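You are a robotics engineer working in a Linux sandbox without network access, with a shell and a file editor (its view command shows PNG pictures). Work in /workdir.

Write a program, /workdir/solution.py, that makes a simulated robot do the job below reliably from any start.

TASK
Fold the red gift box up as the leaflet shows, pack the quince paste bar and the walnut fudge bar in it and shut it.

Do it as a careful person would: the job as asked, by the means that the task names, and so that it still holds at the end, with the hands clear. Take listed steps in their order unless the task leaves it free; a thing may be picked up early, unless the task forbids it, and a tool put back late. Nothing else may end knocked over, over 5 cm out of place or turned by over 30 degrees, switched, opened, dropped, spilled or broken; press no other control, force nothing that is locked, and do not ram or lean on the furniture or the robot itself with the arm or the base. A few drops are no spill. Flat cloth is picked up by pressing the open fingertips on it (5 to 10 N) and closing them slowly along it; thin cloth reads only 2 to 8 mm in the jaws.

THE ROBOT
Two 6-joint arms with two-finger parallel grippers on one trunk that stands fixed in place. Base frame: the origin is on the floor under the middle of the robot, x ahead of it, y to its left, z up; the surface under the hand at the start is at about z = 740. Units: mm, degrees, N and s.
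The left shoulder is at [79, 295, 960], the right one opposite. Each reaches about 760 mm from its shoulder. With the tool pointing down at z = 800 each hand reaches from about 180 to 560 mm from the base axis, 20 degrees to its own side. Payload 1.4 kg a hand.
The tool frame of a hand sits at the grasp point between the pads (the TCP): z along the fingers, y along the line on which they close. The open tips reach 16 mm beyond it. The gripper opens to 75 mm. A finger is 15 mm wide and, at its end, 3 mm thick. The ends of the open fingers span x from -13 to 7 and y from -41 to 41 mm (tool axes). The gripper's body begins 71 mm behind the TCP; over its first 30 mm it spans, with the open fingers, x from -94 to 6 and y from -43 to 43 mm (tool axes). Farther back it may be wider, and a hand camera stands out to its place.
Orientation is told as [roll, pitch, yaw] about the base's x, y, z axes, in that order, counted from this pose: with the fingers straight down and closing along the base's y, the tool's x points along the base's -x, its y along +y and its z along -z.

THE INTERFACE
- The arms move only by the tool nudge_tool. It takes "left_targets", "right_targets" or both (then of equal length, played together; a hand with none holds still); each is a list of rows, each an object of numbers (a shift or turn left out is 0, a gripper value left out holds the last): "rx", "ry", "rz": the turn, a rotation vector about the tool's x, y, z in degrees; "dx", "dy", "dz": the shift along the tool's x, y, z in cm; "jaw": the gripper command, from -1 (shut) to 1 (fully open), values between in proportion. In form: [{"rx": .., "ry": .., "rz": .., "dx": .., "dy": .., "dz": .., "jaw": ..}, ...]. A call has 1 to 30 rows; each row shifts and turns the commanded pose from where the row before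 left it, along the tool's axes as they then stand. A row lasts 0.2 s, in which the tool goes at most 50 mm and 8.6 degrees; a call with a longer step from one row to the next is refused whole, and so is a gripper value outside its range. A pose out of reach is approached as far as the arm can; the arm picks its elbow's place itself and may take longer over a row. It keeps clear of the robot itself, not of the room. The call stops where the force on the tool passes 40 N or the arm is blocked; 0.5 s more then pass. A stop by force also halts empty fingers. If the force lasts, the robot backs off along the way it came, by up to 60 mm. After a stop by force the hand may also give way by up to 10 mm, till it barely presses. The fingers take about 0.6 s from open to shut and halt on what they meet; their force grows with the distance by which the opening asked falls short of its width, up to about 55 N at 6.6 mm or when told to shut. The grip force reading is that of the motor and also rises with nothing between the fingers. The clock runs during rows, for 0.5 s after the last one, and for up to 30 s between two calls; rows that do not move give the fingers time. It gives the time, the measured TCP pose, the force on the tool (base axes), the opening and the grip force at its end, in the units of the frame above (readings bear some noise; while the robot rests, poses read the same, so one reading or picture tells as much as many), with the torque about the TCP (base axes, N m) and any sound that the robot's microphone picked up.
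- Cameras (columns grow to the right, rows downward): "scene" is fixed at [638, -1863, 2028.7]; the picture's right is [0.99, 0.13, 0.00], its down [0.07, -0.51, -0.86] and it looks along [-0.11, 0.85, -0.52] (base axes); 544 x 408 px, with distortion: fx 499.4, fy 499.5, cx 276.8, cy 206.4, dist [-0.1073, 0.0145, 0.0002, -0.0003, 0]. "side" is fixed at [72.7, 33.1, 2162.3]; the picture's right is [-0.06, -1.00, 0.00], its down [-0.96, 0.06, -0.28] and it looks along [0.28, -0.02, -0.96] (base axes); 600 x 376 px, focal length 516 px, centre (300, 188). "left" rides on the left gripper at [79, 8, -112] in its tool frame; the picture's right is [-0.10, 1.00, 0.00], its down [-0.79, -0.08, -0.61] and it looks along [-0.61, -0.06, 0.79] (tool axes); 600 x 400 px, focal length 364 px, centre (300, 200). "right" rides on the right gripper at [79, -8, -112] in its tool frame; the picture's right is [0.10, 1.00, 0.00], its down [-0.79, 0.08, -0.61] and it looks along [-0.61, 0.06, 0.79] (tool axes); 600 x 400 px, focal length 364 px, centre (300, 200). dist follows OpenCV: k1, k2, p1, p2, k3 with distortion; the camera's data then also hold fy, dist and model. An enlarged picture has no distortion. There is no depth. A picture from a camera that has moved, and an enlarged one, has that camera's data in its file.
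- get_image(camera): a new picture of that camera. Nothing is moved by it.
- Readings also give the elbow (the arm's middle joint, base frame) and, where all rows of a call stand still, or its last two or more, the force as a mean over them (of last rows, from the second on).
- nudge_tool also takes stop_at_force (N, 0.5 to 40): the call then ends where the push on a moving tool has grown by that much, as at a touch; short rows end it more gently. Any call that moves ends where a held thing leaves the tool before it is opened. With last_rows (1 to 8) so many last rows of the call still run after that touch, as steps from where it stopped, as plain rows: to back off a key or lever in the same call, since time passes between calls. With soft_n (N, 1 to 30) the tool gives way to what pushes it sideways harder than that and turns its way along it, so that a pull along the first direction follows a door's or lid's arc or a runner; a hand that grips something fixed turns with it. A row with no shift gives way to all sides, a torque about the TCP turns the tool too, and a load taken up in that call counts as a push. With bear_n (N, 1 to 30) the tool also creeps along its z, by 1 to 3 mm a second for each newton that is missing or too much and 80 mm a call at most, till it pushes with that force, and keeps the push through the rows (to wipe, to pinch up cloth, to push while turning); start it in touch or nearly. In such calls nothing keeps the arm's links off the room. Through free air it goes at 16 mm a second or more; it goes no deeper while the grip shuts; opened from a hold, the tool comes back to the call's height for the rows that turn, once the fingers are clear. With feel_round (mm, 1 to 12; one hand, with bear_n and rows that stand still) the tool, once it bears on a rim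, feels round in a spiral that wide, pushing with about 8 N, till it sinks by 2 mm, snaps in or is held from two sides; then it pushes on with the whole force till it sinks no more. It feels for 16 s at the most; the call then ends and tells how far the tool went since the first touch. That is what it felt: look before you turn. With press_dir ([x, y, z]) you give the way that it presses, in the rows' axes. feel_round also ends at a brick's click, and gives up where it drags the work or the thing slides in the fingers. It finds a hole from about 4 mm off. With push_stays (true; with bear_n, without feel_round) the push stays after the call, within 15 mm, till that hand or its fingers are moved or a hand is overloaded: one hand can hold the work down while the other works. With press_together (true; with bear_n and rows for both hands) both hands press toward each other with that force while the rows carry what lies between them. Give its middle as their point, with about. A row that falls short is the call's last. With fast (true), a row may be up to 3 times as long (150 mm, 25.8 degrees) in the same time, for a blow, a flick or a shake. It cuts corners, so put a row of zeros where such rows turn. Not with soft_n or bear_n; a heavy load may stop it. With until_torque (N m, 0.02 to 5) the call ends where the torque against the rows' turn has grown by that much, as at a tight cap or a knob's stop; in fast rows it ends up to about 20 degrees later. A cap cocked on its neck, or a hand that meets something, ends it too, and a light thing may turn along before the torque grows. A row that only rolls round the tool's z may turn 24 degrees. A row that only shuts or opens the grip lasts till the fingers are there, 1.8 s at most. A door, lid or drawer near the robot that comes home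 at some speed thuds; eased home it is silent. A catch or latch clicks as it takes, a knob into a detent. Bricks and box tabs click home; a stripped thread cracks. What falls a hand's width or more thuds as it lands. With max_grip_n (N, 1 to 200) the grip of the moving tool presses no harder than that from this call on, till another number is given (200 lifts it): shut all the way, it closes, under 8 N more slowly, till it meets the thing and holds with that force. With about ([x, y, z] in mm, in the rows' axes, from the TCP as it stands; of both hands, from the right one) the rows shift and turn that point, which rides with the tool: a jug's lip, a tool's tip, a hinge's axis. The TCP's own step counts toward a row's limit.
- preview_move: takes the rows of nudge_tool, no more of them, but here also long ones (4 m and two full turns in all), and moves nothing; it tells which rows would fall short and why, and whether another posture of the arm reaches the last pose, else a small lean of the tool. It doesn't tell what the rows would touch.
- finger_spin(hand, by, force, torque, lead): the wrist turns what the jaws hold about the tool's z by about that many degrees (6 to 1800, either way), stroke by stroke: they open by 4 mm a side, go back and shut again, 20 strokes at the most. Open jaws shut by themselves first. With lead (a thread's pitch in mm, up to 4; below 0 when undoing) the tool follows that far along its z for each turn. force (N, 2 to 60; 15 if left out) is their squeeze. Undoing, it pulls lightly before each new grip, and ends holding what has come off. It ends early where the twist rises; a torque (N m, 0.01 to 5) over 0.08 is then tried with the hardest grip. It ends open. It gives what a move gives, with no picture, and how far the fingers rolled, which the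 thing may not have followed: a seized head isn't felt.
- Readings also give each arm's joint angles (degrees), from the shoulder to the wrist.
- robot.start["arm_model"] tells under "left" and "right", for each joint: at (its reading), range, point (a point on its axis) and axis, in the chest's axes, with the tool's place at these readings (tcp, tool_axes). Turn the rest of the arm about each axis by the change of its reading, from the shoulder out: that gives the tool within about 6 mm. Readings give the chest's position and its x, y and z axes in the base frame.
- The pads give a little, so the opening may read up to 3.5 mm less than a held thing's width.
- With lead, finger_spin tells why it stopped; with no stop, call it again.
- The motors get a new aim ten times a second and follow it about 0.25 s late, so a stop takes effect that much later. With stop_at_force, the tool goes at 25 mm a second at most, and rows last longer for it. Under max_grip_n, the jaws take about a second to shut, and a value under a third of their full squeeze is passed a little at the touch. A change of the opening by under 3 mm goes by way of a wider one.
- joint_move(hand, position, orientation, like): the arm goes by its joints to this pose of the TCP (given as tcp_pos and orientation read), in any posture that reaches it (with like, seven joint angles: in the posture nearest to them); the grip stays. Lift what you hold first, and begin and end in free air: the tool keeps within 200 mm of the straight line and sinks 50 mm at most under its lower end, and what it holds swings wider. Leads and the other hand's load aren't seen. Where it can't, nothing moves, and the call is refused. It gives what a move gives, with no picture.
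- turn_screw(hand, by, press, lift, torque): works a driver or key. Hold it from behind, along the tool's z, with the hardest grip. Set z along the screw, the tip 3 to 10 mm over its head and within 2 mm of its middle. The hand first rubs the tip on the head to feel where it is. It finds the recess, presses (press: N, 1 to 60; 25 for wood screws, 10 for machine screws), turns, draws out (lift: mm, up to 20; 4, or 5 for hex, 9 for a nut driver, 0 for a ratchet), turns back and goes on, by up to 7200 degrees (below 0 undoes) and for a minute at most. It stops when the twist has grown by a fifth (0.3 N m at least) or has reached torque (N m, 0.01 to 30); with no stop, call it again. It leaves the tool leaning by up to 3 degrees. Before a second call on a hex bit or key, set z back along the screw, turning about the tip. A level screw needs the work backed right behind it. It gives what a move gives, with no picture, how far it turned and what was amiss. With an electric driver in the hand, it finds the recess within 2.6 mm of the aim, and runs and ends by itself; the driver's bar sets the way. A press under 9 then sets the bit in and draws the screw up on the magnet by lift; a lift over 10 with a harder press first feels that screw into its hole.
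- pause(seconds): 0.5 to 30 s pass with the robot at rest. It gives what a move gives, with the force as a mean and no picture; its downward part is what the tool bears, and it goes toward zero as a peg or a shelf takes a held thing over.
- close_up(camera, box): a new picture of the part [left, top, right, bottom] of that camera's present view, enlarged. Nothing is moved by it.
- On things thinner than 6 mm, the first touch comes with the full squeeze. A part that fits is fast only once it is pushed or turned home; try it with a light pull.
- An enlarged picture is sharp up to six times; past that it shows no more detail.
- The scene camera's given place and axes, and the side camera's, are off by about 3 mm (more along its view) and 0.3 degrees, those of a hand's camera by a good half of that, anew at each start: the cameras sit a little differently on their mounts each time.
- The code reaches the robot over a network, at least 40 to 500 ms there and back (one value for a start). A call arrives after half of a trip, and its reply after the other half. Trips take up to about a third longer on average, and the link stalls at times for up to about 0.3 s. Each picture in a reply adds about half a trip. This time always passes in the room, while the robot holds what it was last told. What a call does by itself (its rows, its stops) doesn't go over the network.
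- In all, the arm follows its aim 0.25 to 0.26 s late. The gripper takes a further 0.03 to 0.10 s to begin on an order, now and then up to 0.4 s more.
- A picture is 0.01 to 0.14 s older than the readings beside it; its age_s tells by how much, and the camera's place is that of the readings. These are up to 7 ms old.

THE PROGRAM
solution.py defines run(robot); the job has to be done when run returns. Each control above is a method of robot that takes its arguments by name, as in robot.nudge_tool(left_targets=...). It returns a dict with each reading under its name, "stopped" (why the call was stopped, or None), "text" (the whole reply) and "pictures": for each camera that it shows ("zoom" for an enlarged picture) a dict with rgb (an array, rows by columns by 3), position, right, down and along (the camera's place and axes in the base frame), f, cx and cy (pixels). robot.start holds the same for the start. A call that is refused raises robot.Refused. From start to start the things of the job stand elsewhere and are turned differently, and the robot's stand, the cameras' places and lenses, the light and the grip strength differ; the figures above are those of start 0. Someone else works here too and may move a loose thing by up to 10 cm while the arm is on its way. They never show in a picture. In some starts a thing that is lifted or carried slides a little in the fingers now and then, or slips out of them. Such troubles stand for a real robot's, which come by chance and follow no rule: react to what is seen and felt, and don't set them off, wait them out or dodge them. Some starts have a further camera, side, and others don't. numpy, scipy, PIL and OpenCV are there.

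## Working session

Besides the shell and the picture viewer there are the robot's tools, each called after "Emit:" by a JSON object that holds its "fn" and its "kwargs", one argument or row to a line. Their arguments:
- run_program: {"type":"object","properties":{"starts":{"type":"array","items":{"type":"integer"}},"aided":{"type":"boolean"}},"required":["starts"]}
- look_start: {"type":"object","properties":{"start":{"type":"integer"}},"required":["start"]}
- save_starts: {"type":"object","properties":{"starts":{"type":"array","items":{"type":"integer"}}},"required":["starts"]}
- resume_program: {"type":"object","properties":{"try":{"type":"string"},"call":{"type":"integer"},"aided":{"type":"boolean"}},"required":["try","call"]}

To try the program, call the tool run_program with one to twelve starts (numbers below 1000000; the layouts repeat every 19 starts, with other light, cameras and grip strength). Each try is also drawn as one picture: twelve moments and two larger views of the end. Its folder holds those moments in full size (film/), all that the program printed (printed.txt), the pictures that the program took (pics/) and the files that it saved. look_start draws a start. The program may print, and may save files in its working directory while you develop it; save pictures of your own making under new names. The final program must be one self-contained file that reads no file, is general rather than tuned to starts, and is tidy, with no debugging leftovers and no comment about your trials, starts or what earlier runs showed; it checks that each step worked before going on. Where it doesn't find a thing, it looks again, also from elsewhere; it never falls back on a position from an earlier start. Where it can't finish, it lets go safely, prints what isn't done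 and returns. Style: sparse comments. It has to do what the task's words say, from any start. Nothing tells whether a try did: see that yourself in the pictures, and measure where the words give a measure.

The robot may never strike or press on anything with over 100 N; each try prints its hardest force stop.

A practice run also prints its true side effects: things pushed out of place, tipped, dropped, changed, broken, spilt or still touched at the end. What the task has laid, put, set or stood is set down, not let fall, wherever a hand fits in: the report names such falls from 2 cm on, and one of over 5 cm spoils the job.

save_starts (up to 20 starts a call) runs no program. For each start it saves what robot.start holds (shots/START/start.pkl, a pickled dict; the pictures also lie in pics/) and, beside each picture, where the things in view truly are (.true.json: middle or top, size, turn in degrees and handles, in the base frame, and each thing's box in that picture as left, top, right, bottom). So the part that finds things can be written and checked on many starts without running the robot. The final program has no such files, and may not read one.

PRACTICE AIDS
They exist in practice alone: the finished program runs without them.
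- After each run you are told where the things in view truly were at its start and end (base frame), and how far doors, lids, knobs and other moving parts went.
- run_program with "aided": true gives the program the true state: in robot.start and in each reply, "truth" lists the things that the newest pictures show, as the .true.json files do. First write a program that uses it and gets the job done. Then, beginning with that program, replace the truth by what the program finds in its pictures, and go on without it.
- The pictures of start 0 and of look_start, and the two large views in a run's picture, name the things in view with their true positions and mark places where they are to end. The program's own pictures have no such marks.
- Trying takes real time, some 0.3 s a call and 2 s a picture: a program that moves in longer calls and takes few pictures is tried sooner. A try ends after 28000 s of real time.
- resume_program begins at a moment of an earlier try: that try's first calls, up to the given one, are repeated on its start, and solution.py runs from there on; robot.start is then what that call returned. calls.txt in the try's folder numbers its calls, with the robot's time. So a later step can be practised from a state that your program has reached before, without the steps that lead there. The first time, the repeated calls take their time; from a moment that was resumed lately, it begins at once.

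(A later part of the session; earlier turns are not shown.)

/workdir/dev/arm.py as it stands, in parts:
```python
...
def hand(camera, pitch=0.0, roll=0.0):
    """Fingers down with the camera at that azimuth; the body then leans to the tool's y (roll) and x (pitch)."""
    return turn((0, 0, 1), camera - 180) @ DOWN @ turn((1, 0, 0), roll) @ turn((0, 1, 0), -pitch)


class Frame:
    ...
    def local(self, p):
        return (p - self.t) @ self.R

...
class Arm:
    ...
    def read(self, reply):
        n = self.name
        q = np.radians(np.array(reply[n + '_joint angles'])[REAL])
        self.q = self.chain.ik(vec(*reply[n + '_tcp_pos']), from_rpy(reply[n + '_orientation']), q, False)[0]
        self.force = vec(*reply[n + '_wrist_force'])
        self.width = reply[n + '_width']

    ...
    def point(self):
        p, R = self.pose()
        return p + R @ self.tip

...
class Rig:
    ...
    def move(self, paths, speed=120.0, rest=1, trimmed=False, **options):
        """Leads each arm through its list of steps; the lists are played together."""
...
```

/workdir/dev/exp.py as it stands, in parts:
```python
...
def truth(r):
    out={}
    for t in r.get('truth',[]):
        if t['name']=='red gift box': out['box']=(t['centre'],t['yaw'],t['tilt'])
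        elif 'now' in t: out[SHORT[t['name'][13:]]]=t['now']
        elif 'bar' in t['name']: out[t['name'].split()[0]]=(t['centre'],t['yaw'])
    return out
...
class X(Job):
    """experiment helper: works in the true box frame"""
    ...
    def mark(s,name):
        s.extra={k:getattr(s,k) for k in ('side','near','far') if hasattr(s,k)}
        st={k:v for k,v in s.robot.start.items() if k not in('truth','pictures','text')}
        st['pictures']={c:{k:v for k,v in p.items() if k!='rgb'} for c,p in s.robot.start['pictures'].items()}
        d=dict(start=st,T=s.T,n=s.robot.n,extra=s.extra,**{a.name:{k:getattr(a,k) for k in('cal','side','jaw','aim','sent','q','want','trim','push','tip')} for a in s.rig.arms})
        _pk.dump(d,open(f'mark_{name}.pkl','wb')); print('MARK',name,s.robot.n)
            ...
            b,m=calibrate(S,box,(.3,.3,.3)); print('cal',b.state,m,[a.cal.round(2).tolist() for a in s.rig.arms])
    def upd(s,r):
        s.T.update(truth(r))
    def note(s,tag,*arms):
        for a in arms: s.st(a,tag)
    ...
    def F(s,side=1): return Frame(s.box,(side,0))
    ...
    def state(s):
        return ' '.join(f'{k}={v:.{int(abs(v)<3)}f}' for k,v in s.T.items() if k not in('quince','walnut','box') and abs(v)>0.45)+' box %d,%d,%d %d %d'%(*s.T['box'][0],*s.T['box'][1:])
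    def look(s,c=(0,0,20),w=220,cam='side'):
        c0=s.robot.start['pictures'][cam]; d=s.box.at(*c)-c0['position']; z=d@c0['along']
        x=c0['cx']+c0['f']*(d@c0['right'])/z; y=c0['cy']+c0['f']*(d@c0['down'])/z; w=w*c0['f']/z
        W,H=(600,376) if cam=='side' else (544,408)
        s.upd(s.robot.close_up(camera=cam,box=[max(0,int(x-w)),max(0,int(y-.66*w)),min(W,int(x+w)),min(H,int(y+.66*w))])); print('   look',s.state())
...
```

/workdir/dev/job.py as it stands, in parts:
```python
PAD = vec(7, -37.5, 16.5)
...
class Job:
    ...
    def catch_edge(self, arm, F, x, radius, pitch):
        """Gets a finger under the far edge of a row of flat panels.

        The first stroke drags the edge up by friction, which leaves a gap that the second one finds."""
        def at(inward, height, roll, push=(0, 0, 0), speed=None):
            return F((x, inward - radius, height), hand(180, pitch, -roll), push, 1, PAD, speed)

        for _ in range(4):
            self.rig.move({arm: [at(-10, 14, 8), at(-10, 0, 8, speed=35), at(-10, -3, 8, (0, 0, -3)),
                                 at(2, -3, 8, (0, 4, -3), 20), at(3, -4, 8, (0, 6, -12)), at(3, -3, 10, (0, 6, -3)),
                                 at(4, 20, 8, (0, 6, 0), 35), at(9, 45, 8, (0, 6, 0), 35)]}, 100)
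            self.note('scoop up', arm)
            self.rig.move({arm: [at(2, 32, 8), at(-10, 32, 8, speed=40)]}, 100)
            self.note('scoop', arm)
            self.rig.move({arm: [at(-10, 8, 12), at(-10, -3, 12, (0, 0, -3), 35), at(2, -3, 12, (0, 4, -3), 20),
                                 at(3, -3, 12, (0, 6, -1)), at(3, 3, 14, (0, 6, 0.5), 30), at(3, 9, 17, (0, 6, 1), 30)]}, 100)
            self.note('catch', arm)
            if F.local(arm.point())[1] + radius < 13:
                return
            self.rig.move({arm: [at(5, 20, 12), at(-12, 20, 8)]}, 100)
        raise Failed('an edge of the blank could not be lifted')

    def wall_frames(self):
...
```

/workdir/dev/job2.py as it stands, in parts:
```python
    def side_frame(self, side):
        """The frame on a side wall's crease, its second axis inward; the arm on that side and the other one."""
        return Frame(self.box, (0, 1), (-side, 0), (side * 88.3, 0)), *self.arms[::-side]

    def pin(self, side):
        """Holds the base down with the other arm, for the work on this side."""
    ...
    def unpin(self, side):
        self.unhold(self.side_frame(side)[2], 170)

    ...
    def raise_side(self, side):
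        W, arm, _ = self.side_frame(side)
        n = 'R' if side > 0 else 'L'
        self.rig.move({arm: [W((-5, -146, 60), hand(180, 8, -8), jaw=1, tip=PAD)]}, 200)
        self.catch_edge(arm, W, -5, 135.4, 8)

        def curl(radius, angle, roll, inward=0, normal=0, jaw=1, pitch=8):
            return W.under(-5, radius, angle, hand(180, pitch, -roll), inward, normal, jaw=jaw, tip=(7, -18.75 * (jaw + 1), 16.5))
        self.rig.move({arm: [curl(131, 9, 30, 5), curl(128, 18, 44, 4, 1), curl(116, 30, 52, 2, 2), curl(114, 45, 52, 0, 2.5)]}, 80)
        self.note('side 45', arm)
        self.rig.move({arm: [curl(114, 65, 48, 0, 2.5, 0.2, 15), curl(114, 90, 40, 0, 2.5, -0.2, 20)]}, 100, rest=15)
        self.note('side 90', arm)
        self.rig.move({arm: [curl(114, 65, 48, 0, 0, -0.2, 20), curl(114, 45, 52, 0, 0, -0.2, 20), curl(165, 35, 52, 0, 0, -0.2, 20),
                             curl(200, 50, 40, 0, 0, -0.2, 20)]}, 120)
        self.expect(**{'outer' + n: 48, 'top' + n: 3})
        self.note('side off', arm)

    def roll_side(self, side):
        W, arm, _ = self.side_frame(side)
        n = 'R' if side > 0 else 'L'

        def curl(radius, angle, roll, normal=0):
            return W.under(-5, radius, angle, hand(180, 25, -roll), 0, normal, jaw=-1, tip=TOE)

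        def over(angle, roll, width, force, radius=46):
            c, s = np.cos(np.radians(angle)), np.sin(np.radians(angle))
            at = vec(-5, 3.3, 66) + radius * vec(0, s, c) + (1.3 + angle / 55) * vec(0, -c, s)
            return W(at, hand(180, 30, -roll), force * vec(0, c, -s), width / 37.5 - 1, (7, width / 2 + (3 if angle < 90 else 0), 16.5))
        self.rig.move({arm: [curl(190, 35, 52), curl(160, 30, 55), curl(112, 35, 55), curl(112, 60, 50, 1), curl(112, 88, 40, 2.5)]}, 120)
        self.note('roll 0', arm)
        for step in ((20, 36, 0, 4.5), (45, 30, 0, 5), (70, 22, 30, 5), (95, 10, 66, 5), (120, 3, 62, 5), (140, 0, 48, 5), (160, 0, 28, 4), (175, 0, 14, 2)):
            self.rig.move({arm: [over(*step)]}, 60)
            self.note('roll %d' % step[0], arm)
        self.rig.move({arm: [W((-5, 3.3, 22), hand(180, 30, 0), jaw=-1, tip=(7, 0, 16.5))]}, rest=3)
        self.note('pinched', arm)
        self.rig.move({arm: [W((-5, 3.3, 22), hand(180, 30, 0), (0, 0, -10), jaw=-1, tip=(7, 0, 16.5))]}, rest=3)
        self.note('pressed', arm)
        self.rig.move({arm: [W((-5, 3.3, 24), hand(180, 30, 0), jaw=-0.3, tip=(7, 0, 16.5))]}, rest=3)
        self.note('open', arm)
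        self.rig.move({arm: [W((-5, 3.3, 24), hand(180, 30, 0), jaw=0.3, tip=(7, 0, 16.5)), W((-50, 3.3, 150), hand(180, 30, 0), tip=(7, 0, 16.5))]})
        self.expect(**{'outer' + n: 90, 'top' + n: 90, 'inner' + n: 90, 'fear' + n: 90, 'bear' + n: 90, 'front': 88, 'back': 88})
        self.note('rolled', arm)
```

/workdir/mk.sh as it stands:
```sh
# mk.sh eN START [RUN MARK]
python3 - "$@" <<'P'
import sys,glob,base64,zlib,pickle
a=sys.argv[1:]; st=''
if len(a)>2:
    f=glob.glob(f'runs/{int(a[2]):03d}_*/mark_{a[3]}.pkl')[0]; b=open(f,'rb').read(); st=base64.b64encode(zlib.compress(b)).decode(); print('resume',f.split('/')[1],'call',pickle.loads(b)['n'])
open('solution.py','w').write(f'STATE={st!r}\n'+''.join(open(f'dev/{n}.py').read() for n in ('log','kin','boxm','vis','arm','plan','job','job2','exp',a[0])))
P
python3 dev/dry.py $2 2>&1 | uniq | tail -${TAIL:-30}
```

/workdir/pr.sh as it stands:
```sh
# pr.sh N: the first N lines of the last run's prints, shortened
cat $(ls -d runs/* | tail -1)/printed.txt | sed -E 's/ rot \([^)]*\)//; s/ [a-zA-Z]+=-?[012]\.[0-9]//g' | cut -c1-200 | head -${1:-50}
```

```bash
cd /workdir && python3 - <<'P'
s=open('dev/job.py').read()
s=s.replace("""            if F.local(arm.point())[1] + radius < 13:
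                return
""","""            if F.local(arm.point())[1] + radius < 13:
                self.rig.move({arm: [at(4, 8, 30, (0, 5, 0)), at(8, 7, 45, (0, 4, 0)), at(14, 6, 55, (0, 3, 0)), at(20, 6, 55, (0, 2, 0), 25)]}, 80)
                self.note('deep', arm)
                return
""")
open('dev/job.py','w').write(s)
s=open('dev/job2.py').read()
s=s.replace("[curl(131, 9, 30, 5), curl(128, 18, 44, 4, 1), curl(116, 30, 52, 2, 2), curl(114, 45, 52, 0, 2.5)]","[curl(115, 15, 55, 1, 1), curl(114, 30, 55, 0, 2), curl(113, 45, 52, 0, 2.5)]")
s+='''
    def square_up(self, side):
        W, arm, _ = self.side_frame(side)
        n = 'R' if side > 0 else 'L'

        def behind(angle, out=0, speed=None):
            c, s = np.cos(np.radians(angle)), np.sin(np.radians(angle))
            return W((56 + 128 * c, -24 - out, 128 * s + out * 0.6), hand(180, 0, -58), jaw=-1, tip=(7, 0, 16.5), speed=speed)

        def before(v, up=0, speed=None):
            return W((v, 25 - up * 0.6, 55 + up), hand(180, 10, -30), jaw=-1, tip=(-14, 0, 8), speed=speed)
        self.rig.move({arm: [behind(52, 60), behind(52), behind(96)]}, 150)
        self.note('back up', arm)
        self.rig.move({arm: [behind(72, speed=30), behind(72, 70), before(-60, 130), before(-95, 40), before(-95), before(-50, speed=60)]}, 150)
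        self.note('front up', arm)
        self.rig.move({arm: [before(-75, speed=20), before(-80, 60), W((-30, -70, 170), hand(180, 25, -35))]}, 150)
        self.note('squared', arm)
'''
open('dev/job2.py','w').write(s)
s=open('dev/exp.py').read()
s=s.replace("""    def upd(s,r):
        s.T.update(truth(r))""","""    def upd(s,r):
        t=truth(r); s.T.update(t)
        if t: s.live=set(t)""")
s=s.replace("""f'{k}={v:.{int(abs(v)<3)}f}' for k,v in s.T.items() if k not in('quince','walnut','box') and abs(v)>0.45)""","""f'{k}={v:.{int(abs(v)<3)}f}' for k,v in s.T.items() if k not in('quince','walnut','box') and abs(v)>0.45 and k in getattr(s,'live',s.T))""")
open('dev/exp.py','w').write(s)
P
cat > dev/e17.py <<'P'
def go(robot):
    x=X(robot); x.side=1
    x.unpin(1); x.pin(-1); x.look((-150,0,30),w=95); x.square_up(-1); x.mark('square'); x.raise_side(-1); x.mark('outer'); x.roll_side(-1); x.mark('rollL'); x.look(w=200)
P
HIT=1 sh mk.sh e17 17 45 ears
```

```text
resume 045_start17 call 91
call 92 touch l/base/fing@0 l/front/fing@0 l/fearL/body@0 l/front/body@1
Traceback (most recent call last):
  File "/workdir/dev/dry.py", line 51, in <module>
    ns["DRY"]=True; f=Fake(); os.chdir('/tmp'); ns['run'](f); print('sim time',f.t)
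                                                ~~~~~~~~~^^^
  File "<string>", line 940, in run
  File "<string>", line 1014, in go
  File "<string>", line 919, in square_up
  File "<string>", line 532, in move
  File "<string>", line 459, in check
Failed: the left hand cannot reach [547. 164. 877.] miss 26 q [ -2.  93. -11. 104.  32.  -9.] low 145
```

```bash
cd /workdir && python3 - <<'P'
s=open('dev/job2.py').read()
s=s.replace("W((56 + 128 * c, -24 - out, 128 * s + out * 0.6), hand(180, 0, -58), jaw=-1","W((65 + 115 * c - 0.4 * out, -24 - out, 115 * s + out * 0.6), hand(180, 25, -58), jaw=-1")
open('dev/job2.py','w').write(s)
P
HIT=1 sh mk.sh e17 17 45 ears
```

```text
resume 045_start17 call 91
call 92 touch l/base/fing@0 l/front/fing@0 l/fearL/body@0 l/front/body@1
call 97 touch l/wingL/fing@9
call 98 touch l/wingL/fing@5 l/front/fing@22 l/fearL/fing@23
call 99 touch l/front/fing@0
call 117 touch l/fearL/fing@0
call 119 touch l/fearL/fing@0
sim time 68.60000000000032
```

Emit:
{"fn": "resume_program", "kwargs": {
  "try": "045_start17",
  "call": 91,
  "aided": true
}}

```text
start 17: the program ran to its end; ended at 326 s after 30 calls; force stops 0; side effects: gift box is still touched; picture: runs/046_start17/film.png
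truly, at the start (base frame, mm): red gift box middle [458.0, -45.0, 741.0], turned -49.0 degrees; quince paste bar middle [435.0, 341.0, 749.0], turned -130.0 degrees; red gift box inside top [461.0, -43.0, 743.0], turned -49.0 degrees; walnut fudge bar middle [392.0, -300.0, 749.0], turned -36.0 degrees; red gift box left inner wall middle [333.0, 101.0, 741.0], turned to 0.0 degrees (shut 90.0, open 0.0); red gift box left wall top middle [356.0, 74.0, 741.0], turned to 0.0 degrees (shut 90.0, open 0.0); red gift box left front ear middle [322.0, -18.0, 741.0], turned to -0.0 degrees (shut 90.0, open 0.0); red gift box left outer wall middle [379.0, 47.0, 741.0], turned to -0.0 degrees (shut 90.0, open 0.0); red gift box left back ear middle [452.0, 93.0, 741.0], turned to 0.0 degrees (shut 90.0, open 0.0); red gift box front wall middle [392.0, -101.0, 741.0], turned to 0.0 degrees (shut 90.0, open 0.0); red gift box left lid wing middle [522.0, 143.0, 741.0], turned to 0.0 degrees (shut 90.0, open 0.0); red gift box back wall middle [524.0, 11.0, 741.0], turned to -0.0 degrees (shut 90.0, open 0.0); red gift box right front ear middle [464.0, -183.0, 741.0], turned to -0.0 degrees (shut 90.0, open 0.0); red gift box lid middle [588.0, 66.0, 741.0], turned to -0.0 degrees (shut 90.0, open 0.0); red gift box right outer wall middle [536.0, -137.0, 741.0], turned to -0.0 degrees (shut 90.0, open 0.0)
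truly, at the end (base frame, mm): red gift box middle [414.0, -3.0, 741.0], turned -96.0 degrees; quince paste bar middle [435.0, 341.0, 749.0], turned -130.0 degrees; red gift box inside top [418.0, -4.0, 743.0], turned -96.0 degrees; walnut fudge bar middle [392.0, -300.0, 749.0], turned -36.0 degrees; red gift box right front ear middle [369.0, -87.0, 776.0], turned to 82.9 degrees (shut 90.0, open 0.0); red gift box front wall middle [354.0, 3.0, 773.0], turned to 79.3 degrees (shut 90.0, open 0.0); red gift box right back ear middle [450.0, -99.0, 779.0], turned to 72.3 degrees (shut 90.0, open 0.0); red gift box back wall middle [480.0, -10.0, 772.0], turned to 67.5 degrees (shut 90.0, open 0.0); red gift box right outer wall middle [402.0, -124.0, 741.0], turned to 0.0 degrees (shut 90.0, open 0.0); red gift box left inner wall middle [425.0, 113.0, 831.0], turned to 13.2 degrees (shut 90.0, open 0.0); red gift box right wall top middle [399.0, -159.0, 742.0], turned to 0.1 degrees (shut 90.0, open 0.0); red gift box left front ear middle [386.0, 88.0, 776.0], turned to 82.9 degrees (shut 90.0, open 0.0); red gift box left wall top middle [426.0, 123.0, 797.0], turned to 40.7 degrees (shut 90.0, open 0.0); red gift box left back ear middle [468.0, 85.0, 779.0], turned to 71.4 degrees (shut 90.0, open 0.0); red gift box left outer wall middle [424.0, 104.0, 768.0], turned to 53.5 degrees (shut 90.0, open 0.0); red gift box lid middle [512.0, -13.0, 850.0], turned to 0.3 degrees (shut 90.0, open 0.0)
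truly, parts that move: red gift box left inner wall turns from 90 (shut) to 0 (open) degrees: 0 at the start, 0 to 28.9 on the way, 13.2 at the end; red gift box left wall top turns from 90 (shut) to 0 (open) degrees: 0 at the start, 0 to 76.2 on the way, 40.7 at the end; red gift box left front ear turns from 90 (shut) to 0 (open) degrees: -0 at the start, -0.6 to 143.7 on the way, 82.9 at the end; red gift box left outer wall turns from 90 (shut) to 0 (open) degrees: -0 at the start, -0 to 95.7 on the way, 53.5 at the end; red gift box left back ear turns from 90 (shut) to 0 (open) degrees: 0 at the start, -0.9 to 124.7 on the way, 71.4 at the end; red gift box front wall turns from 90 (shut) to 0 (open) degrees: 0 at the start, 0 to 92.6 on the way, 79.3 at the end; red gift box left lid wing turns from 90 (shut) to 0 (open) degrees: 0 at the start, 0 to 5.2 on the way, 1.4 at the end; red gift box back wall turns from 90 (shut) to 0 (open) degrees: -0 at the start, -0 to 92.1 on the way, 67.5 at the end
gL=1.4 back=69 fearR=83 bearR=72 box 410,-4,741 -94 0
roll 20 l 109 tip (-66 -16 107) err (-5 5 3) rot (1 1 1) F (-1 4 -1) w0.2 | innerL=11 topL=13 fearL=97 outerL=91 bearL=93 front=81 wingL=1.4 back=69 fearR=83 bearR=72 box 410,-4,741 -94 0
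roll 45 l 110 tip (-50 -16 96) err (-4 5 4) rot (1 1 0) F (-3 -3 2) w0.2 | innerL=14 topL=34 fearL=104 outerL=92 bearL=97 front=81 wingL=1.4 back=69 fearR=83 bearR=72 box 410,-4,741 -94 0
roll 70 l 111 tip (-39 -16 85) err (-4 5 -1) rot (1 1 1) F (-4 -6 7) w29.8 | innerL=10 topL=58 fearL=100 outerL=92 bearL=99 front=81 wingL=1.4 back=69 fearR=83 bearR=72 box 410,-4,741 -94 0
roll 95 l 112 tip (-17 -17 84) err (-22 6 -19) rot (0 4 3) F (0 -10 16) w65.5 | innerL=10 topL=76 fearL=88 outerL=84 bearL=87 front=81 wingL=1.4 back=69 fearR=83 bearR=72 box 411,-4,741 -94 0
roll 120 l 113 tip (-20 -16 74) err (-23 5 -28) rot (0 3 3) F (2 -12 23) w61.7 | innerL=16 topL=75 fearL=88 outerL=84 bearL=87 front=81 wingL=1.4 back=69 fearR=83 bearR=72 box 411,-4,741 -94 0
roll 140 l 114 tip (-34 -15 68) err (-18 2 -34) rot (-1 2 3) F (3 -14 25) w47.7 | innerL=20 topL=74 fearL=88 outerL=84 bearL=87 front=81 wingL=1.4 back=69 fearR=83 bearR=72 box 412,-4,741 -94 0
roll 160 l 115 tip (-54 -18 61) err (-11 4 -37) rot (-2 0 3) F (3 -14 31) w27.5 | innerL=24 topL=74 fearL=88 outerL=84 bearL=87 front=81 wingL=1.4 back=68 fearR=83 bearR=72 box 412,-4,741 -95 0
roll 175 l 116 tip (-60 -17 61) err (-16 2 -40) rot (-2 0 3) F (2 -15 29) w13.6 | innerL=24 topL=71 fearL=90 outerL=90 bearL=100 front=81 wingL=1.4 back=69 fearR=83 bearR=72 box 412,-3,741 -95 0
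pinched l 117 tip (-66 -15 64) err (-18 -1 -42) rot (-2 2 3) F (0 -10 23) w0.1 | innerL=28 topL=68 fearL=131 outerL=95 bearL=113 front=81 wingL=1.4 back=70 fearR=83 bearR=72 box 413,-3,741 -95 0
pressed l 118 tip (-66 -17 59) err (-18 0 -37) rot (-2 2 3) F (-2 -14 35) w0.1 | innerL=29 topL=68 fearL=134 outerL=96 bearL=115 front=81 wingL=1.4 back=70 fearR=83 bearR=72 box 413,-3,741 -95 0
open l 119 tip (-53 -14 66) err (-31 -3 -42) rot (-2 6 4) F (1 -11 18) w26.0 | innerL=29 topL=68 fearL=132 outerL=95 bearL=114 front=80 wingL=1.4 back=70 fearR=83 bearR=72 box 413,-3,741 -95 0
rolled l 120 tip (-85 -65 151) err (4 1 -1) rot (0 0 0) F (-1 0 -2) w48.9 | innerL=13 topL=41 fearL=83 outerL=54 bearL=71 front=79 back=68 fearR=83 bearR=72 box 414,-3,741 -96 0
MARK rollL 120
   look innerL=13 topL=41 fearL=83 outerL=54 bearL=71 front=79 back=68 fearR=83 bearR=72 box 414,-3,741 -96 0
real time 181.8 calls 121
```

```bash
cd /workdir && sh pr.sh 16
```

```text
pin r 95 tip (30 -7 -5) err (3 5 4) F (1 -5 25) w0.0 | fearL=83 bearL=71 front=73 back=65 fearR=83 bearR=72 box 405,-3,741 -91 0
   look fearL=83 bearL=71 front=73 back=65 fearR=83 bearR=72 box 405,-3,741 -91 0
back up l 97 tip (-115 56 112) err (4 0 2) F (0 3 -1) w0.1 | fearL=83 bearL=71 front=73 wingL=5 back=92 fearR=83 bearR=72 box 405,-3,741 -91 0
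front up l 98 tip (-65 -59 57) err (1 10 -2) F (-3 -6 5) w0.1 | fearL=83 bearL=71 front=93 back=79 fearR=83 bearR=72 box 406,-3,741 -91 0
squared l 99 tip (-158 -28 172) err (0 1 -2) F (1 0 -2) w0.1 | fearL=83 bearL=71 front=84 back=79 fearR=83 bearR=72 box 406,-3,741 -91 0
MARK square 99
scoop up l 101 tip (-209 -32 39) err (-6 16 6) F (-3 0 -4) w74.5 | fearL=83 bearL=71 front=84 back=84 fearR=83 bearR=72 box 410,-4,741 -94 0
scoop l 102 tip (-231 -18 30) err (-3 0 2) F (1 3 0) w74.9 | fearL=83 bearL=71 front=84 back=79 fearR=83 bearR=72 box 410,-4,741 -94 0
catch l 103 tip (-217 -19 10) err (-4 2 -1) F (-4 4 -2) w74.9 | fearL=83 bearL=71 front=84 back=79 fearR=83 bearR=72 box 410,-4,741 -94 0
deep l 104 tip (-202 -16 6) err (-2 0 0) F (-3 2 0) w74.9 | fearL=83 outerL=5 bearL=71 front=84 back=79 fearR=83 bearR=72 box 410,-4,741 -94 0
side 45 l 105 tip (-164 -16 84) err (-5 1 -3) F (-1 2 -1) w74.9 | innerL=6 topL=7 fearL=83 outerL=42 bearL=72 front=84 back=78 fearR=83 bearR=72 box 410,-4,741 -94 0
side 90 l 106 tip (-84 -14 116) err (-6 2 -1) F (-1 4 -1) w30.5 | innerL=5 topL=6 fearL=89 outerL=87 bearL=88 front=82 back=72 fearR=83 bearR=72 box 410,-4,741 -94 0
side off l 107 tip (-221 -18 155) err (2 1 -2) F (-1 -1 -2) w30.1 | fearL=83 outerL=45 bearL=72 front=82 back=72 fearR=83 bearR=72 box 410,-4,741 -94 0
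MARK outer 107
roll 0 l 108 tip (-88 -16 114) err (-6 3 -1) F (0 0 -1) w0.2 | topL=4 fearL=89 outerL=86 bearL=88 front=81 back=69 fearR=83 bearR=72 box 410,-4,741 -94 0
roll 20 l 109 tip (-66 -16 107) err (-5 5 3) F (-1 4 -1) w0.2 | innerL=11 topL=13 fearL=97 outerL=91 bearL=93 front=81 back=69 fearR=83 bearR=72 box 410,-4,741 -94 0
```

```bash
cd /workdir && python3 - <<'P'
s=open('dev/job2.py').read()
s=s.replace("hand(180, 8, -8), jaw=1, tip=PAD)]}, 200)","hand(180, 25, -8), jaw=1, tip=PAD)]}, 200)").replace("self.catch_edge(arm, W, -5, 135.4, 8)","self.catch_edge(arm, W, -5, 135.4, 25)").replace("jaw=1, pitch=8):","jaw=1, pitch=25):")
s=s.replace("0.2, 15), curl(114, 90, 40, 0, 2.5, -0.2, 20)]","0.2), curl(114, 90, 40, 0, 2.5, -0.2)]").replace("-0.2, 20)","-0.2)")
s=s.replace("for step in ((20, 36, 0, 4.5), (45, 30, 0, 5), (70, 22, 30, 5), (95, 10, 66, 5), (120, 3, 62, 5),","for step in ((0, 36, 75, 2.5), (20, 32, 75, 4.5), (45, 24, 75, 5), (70, 15, 75, 5), (95, 5, 75, 5), (120, 0, 66, 5),")
open('dev/job2.py','w').write(s)
P
cat > dev/e17.py <<'P'
def go(robot):
    x=X(robot); x.side=1
    x.roll_side(-1); x.mark('rollL'); x.look(w=200); x.rig.look(x.L)
P
HIT=1 sh mk.sh e17 17 46 outer
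```

```text
resume 046_start17 call 107
call 118 touch l/fearL/fing@0
call 120 touch l/fearL/fing@0
sim time 22.799999999999972
```

```bash
cd /workdir; ls; ls dev; wc -l dev/*.py
```

```text
dev
look_truth.py
mk.sh
pics
pr.sh
runs
shots
solution.py
start0
arm.py
arm_old.py
boxm.py
cal4.pkl
dry.py
e1.py
e10.py
e11.py
e12.py
e13.py
e14.py
e15.py
e15a.py
e16.py
e17.py
e2.py
e3.py
e4.py
e5.py
e6.py
e7.py
e8.py
e9.py
exp.py
geo.py
job.py
job2.py
job_old1.py
kin.py
lib.py
log.py
plan.py
rect.npy
rect.py
s10.pkl
s8.pkl
sheet.py
t1.py
t10.py
t11.py
t12.py
t13.py
t14.py
t15.py
t16.py
t17.py
t18.py
t19.py
t2.py
t20.py
t21.py
t22.py
t3.py
t4.py
t5.py
t6.py
t7.py
t8.py
t9.py
vis.py
   322 dev/arm.py
   222 dev/arm_old.py
    66 dev/boxm.py
    51 dev/dry.py
    31 dev/e1.py
    19 dev/e10.py
    28 dev/e11.py
    19 dev/e12.py
    31 dev/e13.py
    20 dev/e14.py
    18 dev/e15.py
    19 dev/e15a.py
     2 dev/e16.py
     3 dev/e17.py
    56 dev/e2.py
    25 dev/e3.py
    48 dev/e4.py
    22 dev/e5.py
    12 dev/e6.py
    28 dev/e7.py
    22 dev/e8.py
    34 dev/e9.py
    87 dev/exp.py
    65 dev/geo.py
   155 dev/job.py
    95 dev/job2.py
   159 dev/job_old1.py
    77 dev/kin.py
    13 dev/lib.py
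    13 dev/log.py
    46 dev/plan.py
    20 dev/rect.py
    21 dev/sheet.py
    13 dev/t1.py
    23 dev/t10.py
    19 dev/t11.py
    19 dev/t12.py
     5 dev/t13.py
    11 dev/t14.py
    11 dev/t15.py
    20 dev/t16.py
     9 dev/t17.py
    19 dev/t18.py
    22 dev/t19.py
    24 dev/t2.py
     9 dev/t20.py
    21 dev/t21.py
    13 dev/t22.py
    12 dev/t3.py
    55 dev/t4.py
    31 dev/t5.py
    21 dev/t6.py
     9 dev/t7.py
    13 dev/t8.py
    12 dev/t9.py
   149 dev/vis.py
  2389 total
```

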